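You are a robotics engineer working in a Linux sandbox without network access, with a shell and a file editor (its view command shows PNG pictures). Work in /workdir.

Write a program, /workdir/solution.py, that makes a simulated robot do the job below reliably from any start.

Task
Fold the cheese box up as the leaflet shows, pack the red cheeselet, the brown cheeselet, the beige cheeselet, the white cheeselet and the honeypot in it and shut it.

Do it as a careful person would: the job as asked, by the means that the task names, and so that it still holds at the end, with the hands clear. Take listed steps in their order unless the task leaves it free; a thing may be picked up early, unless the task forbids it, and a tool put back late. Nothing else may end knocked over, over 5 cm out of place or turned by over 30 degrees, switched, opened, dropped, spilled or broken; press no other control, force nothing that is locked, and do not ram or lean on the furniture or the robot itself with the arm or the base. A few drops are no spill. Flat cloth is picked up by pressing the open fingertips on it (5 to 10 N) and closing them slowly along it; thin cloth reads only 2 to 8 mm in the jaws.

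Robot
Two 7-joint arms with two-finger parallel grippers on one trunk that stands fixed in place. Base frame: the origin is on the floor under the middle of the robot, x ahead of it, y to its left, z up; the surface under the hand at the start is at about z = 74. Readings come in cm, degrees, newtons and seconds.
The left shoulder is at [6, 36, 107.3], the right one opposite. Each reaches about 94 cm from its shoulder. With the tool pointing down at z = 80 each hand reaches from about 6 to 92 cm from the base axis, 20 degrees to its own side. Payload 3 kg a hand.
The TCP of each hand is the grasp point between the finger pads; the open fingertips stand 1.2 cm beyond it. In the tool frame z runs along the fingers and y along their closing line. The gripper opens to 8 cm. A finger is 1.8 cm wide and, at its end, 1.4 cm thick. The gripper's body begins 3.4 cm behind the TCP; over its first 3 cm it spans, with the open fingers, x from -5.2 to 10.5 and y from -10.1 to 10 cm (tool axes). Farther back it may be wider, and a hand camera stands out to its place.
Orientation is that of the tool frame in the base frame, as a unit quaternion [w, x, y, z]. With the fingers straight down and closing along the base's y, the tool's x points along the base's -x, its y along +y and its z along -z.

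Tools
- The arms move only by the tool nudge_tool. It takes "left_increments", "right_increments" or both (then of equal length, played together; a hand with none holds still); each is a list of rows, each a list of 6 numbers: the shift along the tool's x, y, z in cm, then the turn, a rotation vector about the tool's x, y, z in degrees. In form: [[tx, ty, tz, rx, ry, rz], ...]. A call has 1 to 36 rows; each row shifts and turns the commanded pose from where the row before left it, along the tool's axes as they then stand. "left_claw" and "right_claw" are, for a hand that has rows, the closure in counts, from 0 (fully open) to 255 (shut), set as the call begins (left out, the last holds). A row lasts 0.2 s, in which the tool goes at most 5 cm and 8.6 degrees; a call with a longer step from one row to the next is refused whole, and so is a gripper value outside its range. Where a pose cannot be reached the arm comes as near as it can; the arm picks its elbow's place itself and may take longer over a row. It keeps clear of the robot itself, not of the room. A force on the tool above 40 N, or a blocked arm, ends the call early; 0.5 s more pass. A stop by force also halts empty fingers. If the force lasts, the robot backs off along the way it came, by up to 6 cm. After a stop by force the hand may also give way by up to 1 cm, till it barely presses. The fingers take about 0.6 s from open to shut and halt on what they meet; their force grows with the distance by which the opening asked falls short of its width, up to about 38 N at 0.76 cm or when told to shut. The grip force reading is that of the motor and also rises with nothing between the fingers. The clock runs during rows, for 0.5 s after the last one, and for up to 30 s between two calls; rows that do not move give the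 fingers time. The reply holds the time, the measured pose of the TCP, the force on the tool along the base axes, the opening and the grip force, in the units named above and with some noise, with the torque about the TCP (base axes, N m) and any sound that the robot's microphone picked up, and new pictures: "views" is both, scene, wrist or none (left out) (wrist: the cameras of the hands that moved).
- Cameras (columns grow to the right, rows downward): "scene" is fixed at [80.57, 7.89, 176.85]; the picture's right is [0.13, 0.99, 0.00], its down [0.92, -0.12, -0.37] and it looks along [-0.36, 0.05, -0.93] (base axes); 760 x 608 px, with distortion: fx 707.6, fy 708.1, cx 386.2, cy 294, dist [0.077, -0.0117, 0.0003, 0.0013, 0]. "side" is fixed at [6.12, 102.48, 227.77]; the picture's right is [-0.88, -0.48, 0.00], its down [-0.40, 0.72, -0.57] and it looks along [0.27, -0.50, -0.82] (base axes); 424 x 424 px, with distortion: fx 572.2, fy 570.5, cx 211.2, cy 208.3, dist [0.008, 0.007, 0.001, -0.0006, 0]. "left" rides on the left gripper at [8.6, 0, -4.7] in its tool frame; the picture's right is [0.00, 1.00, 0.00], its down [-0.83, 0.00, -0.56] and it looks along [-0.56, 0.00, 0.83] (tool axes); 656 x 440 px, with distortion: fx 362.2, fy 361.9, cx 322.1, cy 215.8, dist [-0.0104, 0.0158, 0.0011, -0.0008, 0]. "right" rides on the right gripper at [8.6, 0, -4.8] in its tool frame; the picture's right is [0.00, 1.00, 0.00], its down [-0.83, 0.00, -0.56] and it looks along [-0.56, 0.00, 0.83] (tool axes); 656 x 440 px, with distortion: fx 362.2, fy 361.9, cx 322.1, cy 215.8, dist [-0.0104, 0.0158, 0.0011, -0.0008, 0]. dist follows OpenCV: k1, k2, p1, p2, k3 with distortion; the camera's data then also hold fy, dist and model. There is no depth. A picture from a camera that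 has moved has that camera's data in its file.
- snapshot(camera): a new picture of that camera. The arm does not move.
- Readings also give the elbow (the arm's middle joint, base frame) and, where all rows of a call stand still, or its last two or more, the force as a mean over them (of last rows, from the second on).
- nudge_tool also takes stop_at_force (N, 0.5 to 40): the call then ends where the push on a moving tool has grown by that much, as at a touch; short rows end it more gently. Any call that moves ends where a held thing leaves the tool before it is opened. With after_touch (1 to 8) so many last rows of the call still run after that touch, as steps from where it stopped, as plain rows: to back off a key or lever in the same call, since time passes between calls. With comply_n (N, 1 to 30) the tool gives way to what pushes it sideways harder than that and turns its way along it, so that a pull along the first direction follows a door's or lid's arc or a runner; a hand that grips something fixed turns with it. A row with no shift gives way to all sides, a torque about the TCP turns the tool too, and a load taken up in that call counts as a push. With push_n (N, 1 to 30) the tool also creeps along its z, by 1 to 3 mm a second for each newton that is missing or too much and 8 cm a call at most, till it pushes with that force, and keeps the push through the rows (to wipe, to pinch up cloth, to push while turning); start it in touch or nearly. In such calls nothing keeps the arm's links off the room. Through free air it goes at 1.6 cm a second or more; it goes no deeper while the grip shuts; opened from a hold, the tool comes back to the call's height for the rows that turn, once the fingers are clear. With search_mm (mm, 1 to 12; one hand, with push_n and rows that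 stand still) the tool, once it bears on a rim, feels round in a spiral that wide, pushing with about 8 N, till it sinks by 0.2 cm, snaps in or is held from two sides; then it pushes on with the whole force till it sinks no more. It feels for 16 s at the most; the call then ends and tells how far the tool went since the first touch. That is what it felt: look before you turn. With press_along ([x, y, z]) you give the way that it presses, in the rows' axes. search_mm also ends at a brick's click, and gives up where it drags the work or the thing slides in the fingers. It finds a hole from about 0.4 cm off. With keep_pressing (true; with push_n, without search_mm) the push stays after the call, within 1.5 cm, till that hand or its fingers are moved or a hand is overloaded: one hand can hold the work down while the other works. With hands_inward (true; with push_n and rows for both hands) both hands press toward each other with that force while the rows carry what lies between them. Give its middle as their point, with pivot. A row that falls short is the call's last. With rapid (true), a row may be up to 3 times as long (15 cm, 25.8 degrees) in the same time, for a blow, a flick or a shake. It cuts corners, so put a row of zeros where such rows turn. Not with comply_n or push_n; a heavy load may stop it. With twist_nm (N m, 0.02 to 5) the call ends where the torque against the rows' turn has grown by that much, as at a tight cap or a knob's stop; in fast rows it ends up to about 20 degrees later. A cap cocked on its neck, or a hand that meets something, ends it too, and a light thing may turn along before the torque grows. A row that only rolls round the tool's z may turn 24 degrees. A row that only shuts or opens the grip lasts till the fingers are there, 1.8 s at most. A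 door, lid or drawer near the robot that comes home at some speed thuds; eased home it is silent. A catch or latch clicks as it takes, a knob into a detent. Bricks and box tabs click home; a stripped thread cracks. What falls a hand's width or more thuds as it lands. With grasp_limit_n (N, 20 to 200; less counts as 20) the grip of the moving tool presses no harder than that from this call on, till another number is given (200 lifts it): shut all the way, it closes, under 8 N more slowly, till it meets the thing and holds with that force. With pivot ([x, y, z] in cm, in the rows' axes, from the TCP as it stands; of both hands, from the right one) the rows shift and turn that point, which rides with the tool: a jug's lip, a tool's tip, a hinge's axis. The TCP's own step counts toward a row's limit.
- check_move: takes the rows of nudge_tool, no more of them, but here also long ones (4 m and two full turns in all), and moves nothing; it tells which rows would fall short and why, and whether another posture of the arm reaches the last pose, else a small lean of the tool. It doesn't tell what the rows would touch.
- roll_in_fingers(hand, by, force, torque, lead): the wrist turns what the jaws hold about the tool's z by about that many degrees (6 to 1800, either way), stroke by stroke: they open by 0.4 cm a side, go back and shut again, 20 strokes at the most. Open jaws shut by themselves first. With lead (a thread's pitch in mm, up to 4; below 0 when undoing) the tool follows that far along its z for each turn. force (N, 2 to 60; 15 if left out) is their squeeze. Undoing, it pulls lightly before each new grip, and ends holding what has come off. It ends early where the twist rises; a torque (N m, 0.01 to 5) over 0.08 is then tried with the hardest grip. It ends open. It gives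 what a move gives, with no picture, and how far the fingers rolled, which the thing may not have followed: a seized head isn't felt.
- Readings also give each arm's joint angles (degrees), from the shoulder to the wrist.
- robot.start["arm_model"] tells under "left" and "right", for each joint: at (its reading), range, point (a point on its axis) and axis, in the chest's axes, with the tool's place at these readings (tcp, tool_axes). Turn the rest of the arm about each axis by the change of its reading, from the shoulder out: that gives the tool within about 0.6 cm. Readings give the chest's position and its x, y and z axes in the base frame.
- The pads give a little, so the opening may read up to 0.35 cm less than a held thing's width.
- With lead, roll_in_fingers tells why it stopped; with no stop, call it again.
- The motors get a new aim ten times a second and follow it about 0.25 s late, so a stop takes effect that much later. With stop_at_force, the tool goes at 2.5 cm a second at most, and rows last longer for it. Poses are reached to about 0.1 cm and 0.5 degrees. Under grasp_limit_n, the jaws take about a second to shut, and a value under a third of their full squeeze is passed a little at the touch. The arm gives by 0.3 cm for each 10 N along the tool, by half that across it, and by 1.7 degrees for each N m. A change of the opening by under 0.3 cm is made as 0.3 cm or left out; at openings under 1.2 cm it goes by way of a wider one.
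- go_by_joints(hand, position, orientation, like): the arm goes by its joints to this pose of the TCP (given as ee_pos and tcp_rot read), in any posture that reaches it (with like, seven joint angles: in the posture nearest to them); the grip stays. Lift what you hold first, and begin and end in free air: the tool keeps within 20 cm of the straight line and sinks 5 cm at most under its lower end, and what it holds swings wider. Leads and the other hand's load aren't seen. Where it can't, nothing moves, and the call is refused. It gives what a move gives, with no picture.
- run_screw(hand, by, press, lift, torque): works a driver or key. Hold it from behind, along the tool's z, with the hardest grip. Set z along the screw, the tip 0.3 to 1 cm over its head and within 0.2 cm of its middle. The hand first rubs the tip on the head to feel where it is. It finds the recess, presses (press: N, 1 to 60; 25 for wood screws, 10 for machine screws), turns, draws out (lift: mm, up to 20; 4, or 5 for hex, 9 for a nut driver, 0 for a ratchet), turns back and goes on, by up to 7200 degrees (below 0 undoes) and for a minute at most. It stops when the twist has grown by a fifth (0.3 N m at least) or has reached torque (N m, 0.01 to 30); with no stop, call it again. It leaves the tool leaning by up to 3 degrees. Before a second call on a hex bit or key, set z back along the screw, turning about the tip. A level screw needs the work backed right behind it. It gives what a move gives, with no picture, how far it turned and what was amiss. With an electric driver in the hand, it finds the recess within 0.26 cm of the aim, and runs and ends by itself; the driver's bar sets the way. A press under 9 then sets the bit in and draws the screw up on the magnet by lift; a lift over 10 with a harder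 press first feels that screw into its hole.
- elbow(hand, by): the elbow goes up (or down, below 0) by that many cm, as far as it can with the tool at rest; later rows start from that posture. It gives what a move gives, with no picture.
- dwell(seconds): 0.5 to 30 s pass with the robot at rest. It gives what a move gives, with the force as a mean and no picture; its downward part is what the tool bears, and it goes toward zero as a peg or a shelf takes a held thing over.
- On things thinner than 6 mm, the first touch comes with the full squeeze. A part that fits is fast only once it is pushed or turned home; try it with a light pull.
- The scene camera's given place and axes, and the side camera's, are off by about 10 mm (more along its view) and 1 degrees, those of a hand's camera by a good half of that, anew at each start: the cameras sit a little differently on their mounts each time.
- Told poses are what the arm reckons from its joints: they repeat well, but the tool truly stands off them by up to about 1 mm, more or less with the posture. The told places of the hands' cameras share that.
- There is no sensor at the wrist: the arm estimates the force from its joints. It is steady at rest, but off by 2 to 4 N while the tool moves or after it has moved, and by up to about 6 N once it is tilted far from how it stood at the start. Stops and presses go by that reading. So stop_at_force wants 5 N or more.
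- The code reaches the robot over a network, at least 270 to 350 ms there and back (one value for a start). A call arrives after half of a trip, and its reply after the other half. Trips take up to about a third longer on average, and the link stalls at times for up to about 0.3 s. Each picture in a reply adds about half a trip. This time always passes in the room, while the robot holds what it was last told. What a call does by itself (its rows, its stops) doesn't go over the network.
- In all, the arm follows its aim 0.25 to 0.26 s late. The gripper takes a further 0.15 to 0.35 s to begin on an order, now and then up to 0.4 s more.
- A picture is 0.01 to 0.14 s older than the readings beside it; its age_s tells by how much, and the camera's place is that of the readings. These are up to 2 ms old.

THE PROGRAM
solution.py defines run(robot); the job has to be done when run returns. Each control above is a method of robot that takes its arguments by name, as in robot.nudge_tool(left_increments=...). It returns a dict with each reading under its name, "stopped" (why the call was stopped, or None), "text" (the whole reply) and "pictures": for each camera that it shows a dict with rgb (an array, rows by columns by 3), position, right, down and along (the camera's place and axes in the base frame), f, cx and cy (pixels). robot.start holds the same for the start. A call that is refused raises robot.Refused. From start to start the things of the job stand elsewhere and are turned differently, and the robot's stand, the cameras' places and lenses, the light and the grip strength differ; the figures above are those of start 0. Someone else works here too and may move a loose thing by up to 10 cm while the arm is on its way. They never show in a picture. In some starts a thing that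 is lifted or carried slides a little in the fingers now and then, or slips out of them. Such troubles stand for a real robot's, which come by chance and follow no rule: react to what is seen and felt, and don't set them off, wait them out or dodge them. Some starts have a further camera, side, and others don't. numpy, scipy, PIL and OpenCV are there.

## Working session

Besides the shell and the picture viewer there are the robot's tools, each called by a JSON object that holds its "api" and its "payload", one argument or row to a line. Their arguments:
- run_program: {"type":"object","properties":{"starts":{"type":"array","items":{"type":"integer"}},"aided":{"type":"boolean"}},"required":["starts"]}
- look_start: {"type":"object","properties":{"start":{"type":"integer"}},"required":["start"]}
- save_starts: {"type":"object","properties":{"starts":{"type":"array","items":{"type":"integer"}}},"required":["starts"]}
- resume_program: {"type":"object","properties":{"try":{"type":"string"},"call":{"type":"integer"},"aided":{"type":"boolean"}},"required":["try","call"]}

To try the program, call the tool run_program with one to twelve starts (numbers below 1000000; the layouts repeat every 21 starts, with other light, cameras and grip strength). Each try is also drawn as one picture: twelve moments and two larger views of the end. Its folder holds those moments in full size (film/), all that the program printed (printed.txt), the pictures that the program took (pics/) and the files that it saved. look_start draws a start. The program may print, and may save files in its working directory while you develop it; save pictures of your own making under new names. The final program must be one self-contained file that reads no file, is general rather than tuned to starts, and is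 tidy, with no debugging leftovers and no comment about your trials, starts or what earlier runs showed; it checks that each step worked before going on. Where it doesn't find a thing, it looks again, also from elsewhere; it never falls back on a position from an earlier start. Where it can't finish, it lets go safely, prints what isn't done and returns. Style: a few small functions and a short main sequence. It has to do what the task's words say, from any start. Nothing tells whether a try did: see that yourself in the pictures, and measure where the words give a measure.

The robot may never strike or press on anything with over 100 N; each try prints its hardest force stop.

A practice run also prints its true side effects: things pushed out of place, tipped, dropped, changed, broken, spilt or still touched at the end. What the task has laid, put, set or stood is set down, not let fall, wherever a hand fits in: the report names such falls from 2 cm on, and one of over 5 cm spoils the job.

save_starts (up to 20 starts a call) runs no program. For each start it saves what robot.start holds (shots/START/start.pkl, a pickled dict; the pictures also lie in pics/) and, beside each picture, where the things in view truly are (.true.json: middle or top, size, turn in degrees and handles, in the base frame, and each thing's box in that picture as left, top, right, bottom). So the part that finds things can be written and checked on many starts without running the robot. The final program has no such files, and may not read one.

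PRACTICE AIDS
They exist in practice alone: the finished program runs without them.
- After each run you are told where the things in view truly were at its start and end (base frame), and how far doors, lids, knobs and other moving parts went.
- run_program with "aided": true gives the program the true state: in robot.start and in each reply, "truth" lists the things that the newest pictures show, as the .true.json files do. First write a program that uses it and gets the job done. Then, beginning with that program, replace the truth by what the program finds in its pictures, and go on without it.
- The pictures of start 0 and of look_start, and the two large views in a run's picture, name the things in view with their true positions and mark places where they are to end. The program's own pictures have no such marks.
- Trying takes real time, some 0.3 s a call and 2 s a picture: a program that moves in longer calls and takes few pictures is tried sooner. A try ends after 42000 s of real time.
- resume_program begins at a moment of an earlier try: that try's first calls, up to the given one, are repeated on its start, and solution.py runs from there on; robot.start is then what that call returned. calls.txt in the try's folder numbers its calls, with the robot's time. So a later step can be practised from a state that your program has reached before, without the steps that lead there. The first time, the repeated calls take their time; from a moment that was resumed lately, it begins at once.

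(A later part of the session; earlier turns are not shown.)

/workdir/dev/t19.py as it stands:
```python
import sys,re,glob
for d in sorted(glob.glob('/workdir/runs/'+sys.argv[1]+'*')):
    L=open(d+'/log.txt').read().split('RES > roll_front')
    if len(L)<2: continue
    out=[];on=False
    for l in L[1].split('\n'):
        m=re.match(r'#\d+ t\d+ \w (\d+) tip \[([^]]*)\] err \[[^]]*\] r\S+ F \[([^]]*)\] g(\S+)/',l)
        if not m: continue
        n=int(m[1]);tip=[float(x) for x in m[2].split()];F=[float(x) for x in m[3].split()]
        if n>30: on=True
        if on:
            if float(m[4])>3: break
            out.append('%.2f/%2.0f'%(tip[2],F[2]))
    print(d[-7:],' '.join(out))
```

```bash
cd /workdir && python3 dev/t19.py 094; dev/q 094 700;  awk '/RES > roll_front/{p++} p==2{print}' runs/094*/log.txt | sed -E 's/  +/ /g; s/\[ /[/g; s/ \]/]/g; s/ q \[[^]]*\]//; s/ oF \[[^]]*\]//; s/ err \[[^]]*\]//; s/ r[0-9.]+ F/ F/; s/ tip//; s/^RES //' | sed -n '8,22p' | cut -c1-110
```

```text
start52 5.77/13 5.59/18 5.66/10 5.30/11 5.45/ 6 5.23/ 8 5.41/ 6 5.15/ 8 4.07/14
== 094_start52
> roll_front
T down tip [-8.03 1.72] F [1. 5.] g3.32 box [-0.1 -0.6] FR=90 TO=97 IN=47 s-=90 s+=90 e--=90 e+-=90  #388 [54.6 4.8 186.3] FR=51 TO=57(-57) IN=24(+63) s-~86 e--=82(+7) s+~86 e+-=82(+8) ; roll_front
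T raised tip [-8.75 5.37] F [-12. 18.] g1.92 box [-0.1 0.1] FR=91 TO=67 IN=23 e--=107 e+-=106 
#408 L 8 tip [0.17 -8.28 5.11] F [0.3 1. 4.4] g2.08/1 LIMIT l
#410 L 19 tip [0.24 -8.16 5.15] F [1.3 -0.3 2.3] g3.29/0 LIMIT l
T down tip [-8.16 5.15] F [-0. 2.] g3.29 box [0.1 0.1] FR=68 TO=81 IN=32 s-=90 s+=90 e--=88 e+-=88 
#414 L 20 tip [0.38 -8.28 5.13] F [-1.5 -2.1 5.2] g2.19/0 LIMIT l
#415 L 20 tip [0.58 -8.36 5.2 ] F [0.9 -2.9 6.8] g0.97/0 LIMIT l
#416 L 4 tip [0.65 -8.27 5.11] F [-0.4 -2.5 7.9] g0.00/0 LIMIT l
#417 L 4 tip [0.67 -8.24 5.09] F [-1.3 -2.4 5.3] g0.00/0 LIMIT l
#418 L 4 tip [0.76 -8.22 5.15] F [-1.2 -3. 7.9] g0.00/0 LIMIT l
#419 L 4 tip [0.79 -8.21 5.11] F [-1.8 -2.9 7.8] g0.00/0 LIMIT l
#420 L 1 tip [0.79 -8.23 5.14] F [-1.4 -1.4 6. ] g1.30/0 LIMIT l
#426 L 24 tip [0.72 -8.67 4.02] F [1.2 -0.9 2.2] g1.00/0 LIMIT l
#446 L 1 tip [0.23 -8.46 0.73] F [1.2 -1.7 4.1] g1.30/0 ["left hand out of reach, approached as far as the arm can: row 1 (row 1: the arm can't take that pose from this posture; short by 0.0 cm and 3.0 degrees)"]
T open tip [-8.75 0.98] F [-3. 3.] g7.97 box [0.3 11. ] FR=6 TO=70 IN=28 s-=83 s+=84 e--=73 e+-=74  #456 [56.1 -6.1 186.4] FR~20 TO~-4 IN=24(+63) s-=83 e--~74 s+~85 e+-~77 hon[-0.2 2.9]; roll_front
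T raised tip [-8.6 5.25] F [-4. 8.] g2.11 box [-0. -0.] FR=89 TO=70 IN=25 e--=130 e+-=128 
#489 L 13 tip [0.05 -8.32 4.65] F [0.1 -2.7 3.5] g3.27/1 LIMIT l
T down tip [-8.32 4.65] F [-3. 3.] g3.27 box [-0. -0.] FR=35 TO=92 IN=31 s-=91 s+=91 e--=87 e+-=87 
#493 L 18 tip [0.18 -8.32 4.78] F [-0.4 -1.9 7. ] g2.19/0 LIMIT l
T open tip [-8.78 0.89] F [1. 3.] g7.99 box [-0.3 -3.2] FR=2 TO=92 IN=91 s-=77 s+=78 e--=75 e+-=76  #535 [55.6 -3. 185.9] FR~9 TO=92(+7) IN=91(-4) s-~78 e--~78 s+~79 e+-~78 whi[-3.7 4.1] hon[-0.5 12.3]
PRINT Stopped: could not roll the front wall over till it clicks. Not done: fold the tray, fold the lid, pack the box, shut the box.
END call 535
#395 t1018 L 12 [-0.02 -14.41 12.05] F [-0.1 -1.2 -0.5] g2.08/0 
#396 t1019 L 3 [0.05 -14.23 5.63] F [-0.2 0.7 0.6] g2.08/0 
#397 t1024 L 17 [0.09 -8.75 5.37] F [-2.7 -12.2 17.7] g1.92/0 
T raised [-8.75 5.37] F [-12. 18.] g1.92 box [-0.1 0.1] FR=91 TO=67 IN=23 e--=107 e+-=106 
#401 t1026 L 1 [0.09 -8.76 5.34] F [-1.9 -10.7 15.5] g1.94/0 
#402 t1030 L 14 [0.06 -8.39 5.52] F [-0. 0.4 5.9] g2.11/1 
#403 t1031 L 3 [0.08 -8.37 5.24] F [-1.7 -0.1 10.4] g2.11/1 
#404 t1035 L 14 [0.04 -8.36 5.52] F [0.1 0.5 5.7] g2.11/1 
#405 t1037 L 3 [0.04 -8.32 5.19] F [-1. 1.3 6.7] g2.11/2 
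#406 t1040 L 14 [0.06 -8.36 5.52] F [-0.8 0.1 6.7] g2.11/0 
#407 t1042 L 3 [0.08 -8.3 5.19] F [-0.1 2.7 7.1] g2.13/2 
#408 t1044 L 8 [0.17 -8.28 5.11] F [0.3 1. 4.4] g2.08/1 STOP stopped in row 8 (left hand): the force on the to
#409 t1046 L 1 [0.18 -8.28 5.16] F [0.3 -0.2 1.7] g3.27/0 
#410 t1049 L 19 [0.24 -8.16 5.15] F [1.3 -0.3 2.3] g3.29/0 STOP stopped in row 10 (left hand): the force on th
#411 t1050 R 2 [-0.01 15.62 1.73] F [1.5 1.1 -2.3] g7.97/0 
```

```bash
cd /workdir && wc -l src/* && cat src/1_core.py
```

```text
  216 src/1_core.py
  439 src/2_see.py
  231 src/3_carry.py
  307 src/4_fold.py
   90 src/5_main.py
 1283 total
"""Folds the cheese box, packs it and shuts it.

Lengths are in cm and angles in degrees. The box frame has its origin on the table under the middle of
the box's base; U runs across the box, away from the robot, and V runs toward the lid.
"""
from contextlib import suppress
from itertools import product

import cv2
import numpy as np
from scipy.optimize import least_squares
from scipy.spatial.transform import Rotation

TABLE = 74.0
TIP = 1.25          # from the TCP to the fingertips
FINGER = 1.38       # thickness of a fingertip
SHOULDER = np.array([6.0, 36.0])
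ELBOW_OUT = [-98, 44, 112, 133, -42, 72, -54]
STILL = [[0.0] * 6]
U, V, UP = np.eye(3)


class Failed(Exception):
    """A step did not go as planned."""


def sin(angle):
    return np.sin(np.radians(angle))


def cos(angle):
    return np.cos(np.radians(angle))


def turn(axis, angle):
    return Rotation.from_rotvec(np.radians(angle) * np.asarray(axis, float)).as_matrix()


def span(first, last, step):
    return np.linspace(first, last, int(np.ceil(abs(last - first) / step)) + 1)


class Frame:
    """Axes on the table: V is turned by yaw from the base's y, and U lies to its right (hand 1) or left (-1)."""

    def __init__(self, x=0.0, y=0.0, yaw=0.0, hand=1):
        self.x, self.y, self.yaw, self.hand = x, y, yaw, hand
        self.origin = np.array([x, y, TABLE])
        self.axes = turn(UP, yaw) * [hand, 1, 1]

    def point(self, local):
        return self.origin + np.asarray(local, float) @ self.axes.T

    def local(self, point):
        return (np.asarray(point, float) - self.origin) @ self.axes

    def tool(self, tip, camera, along=-UP):
        """Pose of the TCP with the fingertips at tip, pointing along, and the camera on that side of them."""
        z = self.axes @ along / np.linalg.norm(along)
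        x = self.axes @ camera
        x = x - z * (x @ z)
        x /= np.linalg.norm(x)
        return self.point(tip) - TIP * z, np.column_stack([x, np.cross(z, x), z])


ROOM = Frame()


class Hand:
    """One arm, moved through absolute poses (position, rotation matrix)."""

    def __init__(self, robot, name):
        self.robot, self.name = robot, name
        self.side = 1 if name == "left" else -1
        self.shoulder = SHOULDER * [1, self.side]
        self.mount = np.zeros(6)
        self.other = None
        self.pressing = self.shut = self.heard_click = False
        self.set_home(52)
        self.read(robot.start)
        self.aim = self.pose

    def set_home(self, x):
        self.home = ROOM.tool([x, 33 * self.side, 30], self.side * V)

    def heading(self, angle):
        """A level direction: 0 is toward the robot, 90 outward, 180 ahead. The wrist cannot pass through inward."""
        return -cos(angle) * U + sin(angle) * self.side * V

    def bearing(self, direction):
        return np.degrees(np.arctan2(direction[0], direction[1] * self.side)) + 90

    def read(self, reply):
        w, x, y, z = reply[self.name + "_tcp_rot"]
        self.pose = np.array(reply[self.name + "_ee_pos"]), Rotation.from_quat([x, y, z, w]).as_matrix()
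        self.force = np.array(reply[self.name + "_ft_force"])
        self.gap = reply[self.name + "_finger_gap"]
        self.reply = reply
        self.heard_click |= "click" in reply["text"]

    def tip(self):
        return self.pose[0] + TIP * self.pose[1][:, 2]

    def rows(self, poses, step):
        (here, axes), rows = self.aim, []
        for there, goal in poses:
            spin = Rotation.from_matrix(axes.T @ goal).as_rotvec()
            count = int(max(np.linalg.norm(there - here) / step, np.degrees(np.linalg.norm(spin)) / 8.4)) + 1
            for i in range(count):
                now = axes @ Rotation.from_rotvec(spin * i / count).as_matrix()
                rows.append((np.r_[(there - here) @ now, np.degrees(spin)] / count).tolist())
            here, axes = there, goal
        self.aim = here, axes
        return rows

    def play(self, rows, gap=None, **options):
        """Runs the rows and tells whether the hand got to their end."""
        if gap is not None:
            options[self.name + "_claw"], self.shut = int(round(255 * (1 - gap / 8))), gap == 0
        for i in range(0, len(rows), 36):
            self.read(self.robot.nudge_tool(**{self.name + "_increments": rows[i:i + 36]}, **options))
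            if self.reply["stopped"] or "out of reach" in self.reply["text"]:
                break
        else:
            if rows is STILL or np.linalg.norm(self.pose[0] - self.aim[0]) < 0.9 + 0.06 * np.linalg.norm(self.force):
                return True
        self.aim = self.pose
        return False

    def attempt(self, *poses, step=4.5, **options):
        return self.play(self.rows(poses, min(step, 2.5) if self.other.pressing else step), **options)

    def move(self, *poses, **options):
        if not self.attempt(*poses, **options):
            raise Failed(f"the {self.name} hand fell short ({self.reply['stopped'] or 'out of reach'})")

    def shift(self, by, **options):
        self.move((self.aim[0] + by, self.aim[1]), **options)

    def feel(self, by, force=6, step=0.15):
        """Shifts until the hand touches something, and tells whether it did."""
        return not self.attempt((self.aim[0] + by, self.aim[1]), step=step, stop_at_force=force)

    def touch_table(self):
        """Lowers the fingertips gently, and tells whether they met the table."""
        if self.feel((TABLE + 0.3 - self.tip()[2]) * UP):
            raise Failed("the fingers did not get down beside the card")
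        return self.feel(-0.8 * UP, step=0.05)

    def grip(self, gap, **options):
        self.play(STILL, gap=gap, **options)

    def wait(self, seconds):
        if seconds:
            self.robot.dwell(seconds=seconds)

    def press(self, force, by=(0, 0, 0), **options):
        """Presses on while shifting a little, and keeps pressing afterwards."""
        self.pressing = True
        rows = self.rows([(self.aim[0] + by, self.aim[1])], 1) + STILL * 3
        self.play(rows, push_n=force, keep_pressing=True, **options)

    def let_go(self):
        """Sets down an item that is still held, opens the fingers a little and draws them back."""
        self.ease()
        if self.shut and self.gap > 3.5:
            self.feel((TABLE + 0.8 - self.tip()[2]) * UP, step=0.4)
        if self.gap < 7:
            self.grip(min(8, self.gap + 1.5), grasp_limit_n=200)
        if self.tip()[2] < TABLE + 20:
            self.attempt((self.aim[0] - 5 * self.aim[1][:, 2], self.aim[1]), step=1)

    def ease(self, by=1.5 * UP, step=0.8):
        """Ends a press."""
        if self.pressing:
            self.aim, self.pressing = self.pose, False
            self.attempt((self.aim[0] + by, self.aim[1]), step=step)
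            self.aim = self.pose

    def rise(self, height):
        self.ease()
        lack = TABLE + height + TIP - self.aim[0][2]
        if lack > 0.1:
            self.shift(lack * UP)

    def reach(self, pose, height=7, **options):
        """Goes to a pose from above, travelling with the fingertips at least that high."""
        self.rise(height)
        (here, axes), (there, goal) = self.aim, pose
        way = [(np.array([there[0], there[1], max(TABLE + height + TIP, there[2])]), goal)]
        if abs(self.bearing(axes[:, 0]) - self.bearing(goal[:, 0])) > 134:
            way.insert(0, (here, self.home[1]))
        self.move(*way, **options)
        self.aim = self.pose
        self.move(pose)

    def go_home(self):
        """Returns to the viewpoint beside the box."""
        if np.linalg.norm(self.pose[0] - self.home[0]) < 1:
            return
        self.rise(7)
        if abs(self.pose[0][1] - self.other.pose[0][1]) < 22:
            self.shift(8 * self.side * V)
        self.rise(24)
        self.move(self.home, gap=8)

    def spread(self):
        """Swings the elbow out of the other arm's way. If there is no way to that posture, it tries others."""
        x, y, z, w = Rotation.from_matrix(self.home[1]).as_quat()
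        for offset in (0 * UP, 6 * UP, 6 * self.side * V, 6 * U):
            if np.abs(np.subtract(self.reply[self.name + "_joint angles"], ELBOW_OUT)).max() < 20:
                break
            with suppress(self.robot.Refused):
                self.read(self.robot.go_by_joints(hand=self.name, position=(self.home[0] + offset).tolist(),
                                                  orientation=[w, x, y, z], like=ELBOW_OUT))
        self.aim = self.pose
```

```bash
cd /workdir && cat src/4_fold.py
```

```text
def ray(angle):
    """The direction that rises from V by this angle."""
    return cos(angle) * V + sin(angle) * UP


def swung(pose, pivot, out, angle):
    """The pose after a turn about a level axis through the pivot that raises the direction out by this angle."""
    spin = turn(np.cross(out, UP), angle)
    return pivot + spin @ (pose[0] - pivot), spin @ pose[1]


def hold(hand, box, u, v, camera, gap=8, lean=0):
    """Presses the card on the table with the open fingers, and eases off any sideways force."""
    hand.reach(box.tool([u, v, 1.5], camera, -sin(lean) * camera - cos(lean) * UP), gap=gap)
    if not hand.feel(-2 * UP):
        raise Failed("there was no card to hold down")
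    hand.press(14)
    for _ in range(2):
        hand.press(14, hand.force * [0.02, 0.02, 0])


def lift_edge(hand, box, hinge, out, edge, camera, top, preload, gap=0, wait=0):
    """Raises a card's edge (its distance and height from the hinge) about the hinge, by the friction of a finger's back."""
    width, height = edge
    hand.reach(box.tool(hinge + (width + FINGER + gap / 2 + 0.7) * out + 0.6 * UP, camera), gap=gap)
    out = box.axes @ out
    if not hand.touch_table():
        raise Failed("there is no table beside the card")
    hand.shift(0.1 * UP)
    if not hand.feel(-1.6 * out):
        raise Failed("the fingers did not meet the card's edge")
    touch, axes = hand.aim[0] - 0.1 * UP, hand.aim[1]

    def at(angle, depth):
        return swung((touch - depth * out, axes), touch - width * out - height * UP, out, angle)[0], axes

    hand.move(at(0, preload), step=0.2)
    hand.move(*[at(angle, preload) for angle in (*span(25 / width, 10, 25 / width), *span(12, top, 3))])
    hand.wait(wait)
    hand.move(*[at(angle, preload * (4 * angle / top - 3)) for angle in span(top, top / 2, 3)])
    hand.shift(1.2 * out + 0.6 * UP, step=0.5)


def fold_over(hand, box, hinge, out, width, start, goal, wait):
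    """Pushes a slightly raised panel well past upright and keeps it there, so that it springs back to upright."""
    lap = min(width * sin(start) - 0.15, 1.6)

    def at(angle, lead=0.0):
        short = np.interp(angle, [60, 90, 160], [lap, 0.7, 1.1])
        radius, drop = (width - short, 0) if angle > 90 else (width, short)
        height = radius * sin(angle) + CARD / 2 * (1 - cos(angle)) - drop
        return box.tool(hinge + (radius * cos(angle) + CARD / 2 * sin(angle) + FINGER - lead) * out + max(height, 0.15) * UP, V)

    hand.reach(at(start, -1.0), gap=0)
    hand.move(*[at(angle, np.interp(angle, [60, 130], [0.45, 0.1])) for angle in span(start, goal, 4.5)], step=0.45)
    hand.wait(wait)
    hand.move(*[at(angle) for angle in span(goal, 90, 8)], at(60))


def start_side(bench, side):
    """Starts a side wall's crease: one hand holds that wall down while the other lifts the rest of the blank."""
    box, raised = bench.box, bench.box.angle["side", -side]
    holder, lifter = (bench.rear, bench.front)[::side]
    edge = 17.3 + 4.85 * cos(raised), 4.85 * sin(raised)
    hold(holder, box, 11.9 * side, 3.2 * side, side * U)
    lift_edge(lifter, box, side * (8.65 * U - 7 * V), -side * U, edge, -side * V, 55, 0.3 + 0.2 * edge[1], wait=15)
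    holder.ease(2.4 * UP, 0.2)


def raise_side(bench, side, goal, wait):
    box = bench.box
    hold(bench.front, box, 0, -18.3, -V)
    fold_over(bench.rear, box, 8.65 * side * U - 3 * V, side * U, 4.85, box.angle["side", side], goal, wait)


def pinch_ear(bench, side):
    """Turns a back ear in, lifting it so that it does not catch on the edge of the back wall."""
    box, hand = bench.box, bench.front

    def at(angle, height):
        along = cos(angle) * V - side * sin(angle) * U
        return box.tool(8.75 * side * U + 8.8 * V + 3.6 * along + height * UP, -along)

    start = box.angle["ear", side, 1]
    hold(bench.rear, box, 0, 29.5, V)
    hand.reach(at(start, 2.2), gap=4)
    hand.grip(0)
    hand.move(at(start, 3.2), at(max(start, 15), 3.2), step=0.3)
    hand.move(*[at(angle, np.interp(angle, [20, 60], [3.2, 2.3])) for angle in (*span(max(start, 20), 100, 5), *span(100, 50, 8))])
    bench.rear.ease()
    hand.grip(3)


def turn_ear(bench, side, end, goal=140, give=0.7, wait=0):
    """Pushes an ear round, well past square. Till the front is latched, the side wall gives under this push."""
    box, hand = bench.box, bench.front
    start = max(0, box.angle["ear", side, end] - 5)

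    def at(angle, away=0.0):
        hinge = np.array([(8.65 + give * min(1, (angle / 110) ** 2)) * side, 8.8 * end, np.interp(angle, [0, 24], [1.8, 3.4])])
        along, normal = np.array([[-side * sin(angle), end * cos(angle), 0], [side * cos(angle), end * sin(angle), 0]])
        finger = FINGER * abs(cos(angle)) + 0.9 * abs(sin(angle))
        return box.tool(hinge + 4.2 * along + (finger + CARD / 2 + away) * normal, -V)

    hold(bench.rear, box, 0, 29 if end > 0 else 17, V)
    hand.reach(at(start, 2.5), gap=0)
    hand.move(*[at(angle) for angle in (*span(start, start + 24, 4), *span(start + 30, goal, 6))], step=0.6)
    hand.wait(wait)
    hand.move(*[at(angle) for angle in span(goal, 60, 10)])


def start_front(bench):
    hold(bench.rear, bench.box, 0, 15.5, -U)
    lift_edge(bench.front, bench.box, -9.15 * V, -V, (10.3, 0), -U, 60, 0.4, gap=3.3)


def astride(box, v, z, gap=2.1):
    """The pose with the fingers across the front wall, and the back of the inner one at v."""
    return box.tool([0, v - gap / 2 - FINGER, z], -U)


def over_front(box, first, last):
    return [astride(box, -8.8 + 2.65 * sin(angle), 5.3 + 2.65 * cos(angle)) for angle in span(first, last, 6)]


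def raise_front(hand, box):
    """Raises the front wall and bends it over the ears; if it is bent already and has sprung back, it is only raised."""
    start = min(box.angle["front"] - 6, 80)
    if box.angle["top"] + box.angle["inner"] > 60:
        way = [astride(box, -9.15 + 3 * sin(angle) - 4.7 * cos(angle), 0.15 + 3 * cos(angle) + 4.7 * sin(angle))
               for angle in span(start, 90, 3)]
    else:
        way = [astride(box, -9.15 - 10.2 * cos(angle), 10.2 * sin(angle) - np.interp(angle, [20, 70], [0.95, 2.2]))
               for angle in span(start, 96, 4)] + over_front(box, 10, 90)
    hand.reach((way[0][0] - 1.7 * box.axes @ V, way[0][1]), 12, gap=2.1)
    hand.move(*way, step=0.9)


def roll_front(bench):
    """Rolls the front wall down in strokes that work the ears in under it, pressing close to its top so that it bends there."""
    box, hand = bench.box, bench.front
    hold(bench.rear, box, 0, 15.5, -U)
    raise_front(hand, box)
    for stroke in range(9):
        hand.move(astride(box, -6.15, 4.9), step=0.15)
        if stroke > 2 and hand.force[2] < 9:
            break
        hand.move(*over_front(box, 90, 54), *over_front(box, 54, 90))
    hand.attempt(astride(box, -6.2, 3.5), step=0.2)
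    hand.grip(3.3)
    hand.attempt(astride(box, -5, 3.5, 3.3), astride(box, -5, 1.6, 3.3), step=0.2)
    bench.rear.rise(13)
    latch_front(hand, box)


def latch_front(hand, box):
    """Squeezes and rocks the doubled wall, which lies between the fingers, and presses it down till its tabs click."""
    at = lambda v, lean=0: box.tool([0, v, 1.2], -U, sin(lean) * V - sin(4) * U - UP)
    hand.attempt(at(-8.4), gap=2.2, step=0.2)
    for force in (20, 26, 30):
        hand.attempt(at(-8.7), gap=0, step=0.2)
        for lean in (8, -3, 8, -3):
            hand.attempt(*[at(-8.8, lean * part) for part in (1 / 3, 2 / 3, 1, 1)])
        hand.attempt(at(-8.8), gap=1.3)
        hand.feel(-0.8 * UP, force=10)
        hand.press(force)
        hand.grip(0)
        hand.grip(1.3)
        hand.ease()
        if hand.heard_click:
            break
    hand.grip(8)


def press_wall(bench):
    bench.front.reach(bench.box.tool([0, -8.8, 7], -U, -sin(4) * U - UP), gap=0)
    bench.front.feel(-2.5 * UP, force=15)
    bench.front.press(20)


def grip_wall(hand, pose):
    hand.reach((pose[0] + 3.5 * UP, pose[1]), 9, gap=3)
    hand.move(pose, step=1, stop_at_force=12)
    hand.grip(0)
    if not 0.5 < hand.gap < 1.5:
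        raise Failed("the fingers missed the front wall")


def tip_tray(hand, at, top, step, wait):
    """Tips the gripped tray through these poses and, whatever happens, back down; the other hand lets go on the way."""
    try:
        hand.move(*[at(angle) for angle in span(0, top, step)])
        hand.wait(wait)
    finally:
        reached = np.degrees(Rotation.from_matrix(at(0)[1].T @ hand.aim[1]).magnitude())
        hand.move(*[at(angle) for angle in span(reached, min(reached, 24), 3)])
        hand.other.rise(7)
        hand.move(*[at(angle) for angle in span(min(reached, 24), 0, 3)])
        hand.grip(3)


def start_wing(bench, side):
    """Starts a wing's crease: one hand holds the wing down while the other tips the box about that hinge."""
    box, hand = bench.box, bench.front
    pose = box.tool([-4.5 * side, -8.8, 3], -U, side * sin(15) * U - cos(15) * UP)
    pivot, out = box.point([8.2 * side, 0, CARD / 2]), -side * box.axes @ U
    grip_wall(hand, pose)
    hold(bench.rear, box, 10.9 * side, 23.8, side * U, gap=7, lean=8)
    tip_tray(hand, lambda angle: swung((pose[0] + 0.6 * sin(angle) / cos(angle) * UP, pose[1]), pivot, out, angle), 56, 1.7, 15)


def raise_wing(bench, side, goal, wait):
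    box = bench.box
    hold(bench.front, box, 0, 13.2, -U)
    fold_over(bench.rear, box, 8.2 * side * U + 28.3 * V, side * U, 3.85, box.angle["wing", side], goal, wait)


def raise_back(bench):
    """Creases the back wall: the tray is tipped up about that hinge while the table bears the lid."""
    box, hand = bench.box, bench.rear
    pose = box.tool([0, -8.8, 3], -U, -sin(16) * U - cos(16) * UP)

    def at(angle):
        position, axes = swung(pose, box.point([0, 9.15, CARD / 2]), -box.axes @ V, angle)
        return position + 0.2 * min(1, angle / 10) * UP, axes

    grip_wall(hand, pose)
    tip_tray(hand, at, 90, 3, 20)


def lid_end(wall, slope):
    """Where the flap's hinge is with the back wall and the lid at these slopes."""
    return 9.15 * V + CARD / 2 * UP + 4.91 * ray(wall) + 17.31 * ray(slope)


def bend_flap(bench):
    """Pinches the flap and turns it in. It is left short of square, so that it will press on the front wall."""
    box, hand = bench.box, bench.rear
    wall, slope, start = box.angle["back"], box.slope(), box.angle["flap"]
    end = lid_end(wall, slope)
    at = lambda angle, away=1.1: box.tool(end + away * ray(slope + angle), -U, -ray(slope + angle))
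    hand.reach(at(start, 6), end[2] + 8, gap=5)
    hand.move(at(start), step=1, stop_at_force=10)
    hand.grip(0)
    hand.move(*[at(angle) for angle in (*span(start, 98, 4), *span(98, 54, 4))])
    hand.grip(4)
    hand.move(at(54, 6))


def edge_pose(box, point, shaft):
    """Puts the edge of the fingertips that faces the tray on this point, with the hand rising by this angle."""
    return box.tool(point + 0.9 * ray(shaft - 90), ray(shaft - 90), -ray(shaft))


def lower_lid(bench):
    """Pushes the lid over from behind till it is nearly shut. The other hand squares the tray and keeps it from sliding."""
    box = bench.box = bench.box.changed([*(0.4 * bench.box.axes @ V)[:2], 0])
    front, rear = bench.front, bench.rear
    wall, start = box.angle["back"], box.slope()
    stop = lambda away: box.tool(-(9.3 + away) * V + 4 * UP - 0.9 * ray(25), -V, ray(-65))

    def at(slope):
        end = lid_end(min(90, wall + 0.86 * (slope - start)), slope)
        return edge_pose(box, end - 2.5 * ray(slope) + CARD / 2 * ray(slope - 90), np.clip(slope - 4, 25, 50))

    position, axes = at(start - 8)
    rear.reach((position - 6 * axes[:, 2], axes), 24, gap=5)
    rear.move((position, axes), step=1.5)
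    front.reach(stop(2.5), 9, gap=8)
    front.move(stop(0), step=0.3)
    rear.move(*[at(slope) for slope in span(start - 8, 132, 3)])
    front.move(stop(10))
    rear.move(edge_pose(box, V + 8 * UP, 50), step=0.6)


def tuck_flap(bench):
    """One finger keeps the lid down and the other guides the flap in, while the other hand backs the back wall."""
    box, front, rear = bench.box, bench.front, bench.rear
    pads = lambda point: box.tool(point + 2.5 * ray(20), -U, -ray(110))

    def on_flap(slope, flap):
        return lid_end(86, slope) + 2.5 * ray(slope + flap) + CARD / 2 * ray(slope + flap - 90)

    start = on_flap(163, 47) - 0.2 * V
    front.move(pads(start - 11 * V + 4 * UP), gap=5)
    front.move(pads(start + 2.5 * UP), pads(start), step=0.5)
    rear.shift(box.axes @ (4 * V + 1.5 * UP), step=1)
    rear.move(edge_pose(box, 12 * V + 10 * UP, 80), edge_pose(box, 11.5 * V + 3.5 * UP, 90))
    rear.move(edge_pose(box, 9.6 * V + 3.5 * UP, 90), step=0.4)
    front.move(*[pads(on_flap(*angles)) for angles in ((163, 70), (162, 90), (162, 106), (167, 106), (170, 106))], step=0.18)
    front.shift(box.axes @ (-1.5 * V), step=0.3)
    front.move(box.tool([0, -7.8, 5.9], -U), step=0.2)
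    front.feel(-1.6 * UP, force=10)
    front.shift(1.5 * UP, step=0.3)
    rear.shift(box.axes @ (3 * V))


def shut_lid(bench):
    lower_lid(bench)
    tuck_flap(bench)


def press_lid(bench):
    bench.front.reach(bench.box.tool([0, -5, 8], -V), 10, gap=0)
    bench.front.feel(-3.4 * UP, force=8)
```

```bash
cd /workdir && cat src/5_main.py && cat dev/build && cat dev/x_now.py
```

```text
def ensure(bench, what, done, action, *arguments, hinges=(), tries=3):
    """Takes a step till a look shows that it has worked. It is to bring the hinges to the given angles."""
    for _ in range(tries):
        if done():
            return
        try:
            action(bench, *arguments)
        except (Failed, bench.robot.Refused) as trouble:
            print(f"To {what}: {trouble}.")
            bench.let_go()
        bench.go_home()
        bench.look(dict(hinges))
    if not done():
        raise Failed(f"could not {what}")


def crease(bench, hinge, least, action, *arguments):
    ensure(bench, f"fold the panel {hinge}", lambda: bench.box.angle[hinge] >= least, action, *arguments,
           hinges={hinge: least + 5})


def push_into_place(bench):
    """Sets aside an item that is in the blank's way, or else gives the blank one push."""
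    *push, path = plan_push(bench)
    for name, place in bench.items.items():
        if in_the_way(bench, place[None], path)[0]:
            return set_aside(bench, name, path)
    push_blank(bench, *push, path)


def lay_out(bench):
    choose_place(bench)
    ensure(bench, "push the blank to its place", lambda: misplacement(bench.box, bench.goal) < 1.4, push_into_place, tries=25)
    for name in ITEMS:
        ensure(bench, f"set the {name} aside", lambda: not in_the_way(bench, bench.items[name][None])[0], set_aside, name, tries=6)


def fold_tray(bench):
    for side in (-1, 1):
        crease(bench, ("side", side), 11, start_side, side)
    for side in (1, -1):
        crease(bench, ("side", side), 45, raise_side, side, 125, 0)
        crease(bench, ("side", side), 83, raise_side, side, 160, 15)
    for side in (1, -1):
        crease(bench, ("ear", side, 1), 25, pinch_ear, side)
        crease(bench, ("ear", side, -1), 62, turn_ear, side, -1)
    crease(bench, "front", 13, start_front)
    bench.front.heard_click = False
    ensure(bench, "roll the front wall over till it clicks", lambda: bench.front.heard_click, roll_front, hinges=ROLLED)
    bench.box = bench.box.changed(angle=ROLLED)
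    for side in (-1, 1):
        crease(bench, ("ear", side, 1), 88, turn_ear, side, 1, 165, 0.1, 5)


def fold_lid(bench):
    for side in (1, -1):
        crease(bench, ("wing", side), 12, start_wing, side)
    for side in (1, -1):
        crease(bench, ("wing", side), 45, raise_wing, side, 125, 0)
        crease(bench, ("wing", side), 85, raise_wing, side, 165, 5)
    crease(bench, "back", 25, raise_back)
    crease(bench, "flap", 36, bend_flap)
    press_wall(bench)
    bench.go_home()


def fill(bench):
    for name in ITEMS:
        ensure(bench, f"pack the {name}", lambda: packed(bench, name), pack, name, tries=8)


def shut(bench):
    ensure(bench, "tuck the flap in", lambda: bench.box.slope() > 171, shut_lid, hinges=SHUT)
    ensure(bench, "press the lid home", lambda: bench.box.slope() > 178, press_lid, hinges=SHUT)


def run(robot):
    bench = Bench(robot)
    steps = {"find the things": Bench.survey, "lay out the blank": lay_out, "fold the tray": fold_tray,
             "fold the lid": fold_lid, "pack the box": fill, "shut the box": shut}
    for done, step in enumerate(steps.values()):
        try:
            step(bench)
        except (Failed, robot.Refused) as trouble:
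            print(f"Stopped: {trouble}. Not done: {', '.join(list(steps)[done:])}.")
            bench.let_go()
            return
    print("The box is folded, packed and shut.")
#!/usr/bin/env python3
# dev/build [aid|truth] [try call] [extra.py]
import sys,glob,pickle,zlib,base64,py_compile,os
os.chdir('/workdir')
a=sys.argv[1:]
s=''.join(open(f).read() for f in sorted(glob.glob('src/[1-9]*.py')))
if a:
    s+=open('dev/aid.py').read()+'USE_TRUTH[0] = %s\n'%(a[0]=='truth')
    extra=[x for x in a if x.endswith('.py')]; a=[x for x in a if not x.endswith('.py')]
    if len(a)>1:
        S=pickle.load(open(glob.glob('runs/%s*'%a[1])[0]+'/states.pkl','rb')); n=int(a[2])
        s+='import zlib, base64\nRESUME = pickle.loads(zlib.decompress(base64.b64decode(%r)))\n'%base64.b64encode(zlib.compress(pickle.dumps(dict(S[n],n=n,table=S['table']))))
    for x in extra: s+=open(x).read()
open('solution.py','w').write(s); py_compile.compile('solution.py',doraise=True)


def T(bench, tag):
    hand = bench.front
    r = bench.robot.r.snapshot(camera='scene'); bench.robot.n += 1
    S = {t['name']: t for t in r['truth']}
    keys = ['front', 'top', 'inner', ('side', -1), ('side', 1), ('ear', -1, -1), ('ear', 1, -1)]
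    for cam in (hand.name, hand.other.name):
        if any(tname(k, bench.box.hand) not in S for k in keys[:5]):
            r = bench.robot.r.snapshot(camera=cam); bench.robot.n += 1
            S.update({t['name']: t for t in r['truth']})
    b = S.get('cheese box', {})
    log('RES T', tag, 'tip', FR[0].local(hand.tip())[1:], 'F', (hand.force @ FR[0].axes).round(0)[1:], 'g%.2f' % hand.gap, 'box', FR[0].local(b['centre']).round(1)[:2] if b else '', b.get('tilt') or '',
        ' '.join('%s=%.0f' % (short(k), S[tname(k, bench.box.hand)]['now']) for k in keys if tname(k, bench.box.hand) in S), 'CLICK' if hand.heard_click else '')


BENCH=[]
_latch = latch_front
def latch_front(hand, box):
    T(BENCH[0], 'down')
    BENCH.append(1)
    if len(BENCH) == 2:
        hand.grip(8); return
    _latch(hand, box)
    T(BENCH[0], 'open')
_rf = raise_front
def raise_front(hand, box):
    _rf(hand, box)
    if len(BENCH) > 1: T(BENCH[0], 'raised')

def fold_tray(bench):
    BENCH.append(bench)
    ensure(bench, "roll the front wall over till it clicks", lambda: bench.front.heard_click, roll_front, hinges=ROLLED)
    raise SystemExit

_run2 = run
def run(robot):
    try: _run2(robot)
    except SystemExit: pass
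```

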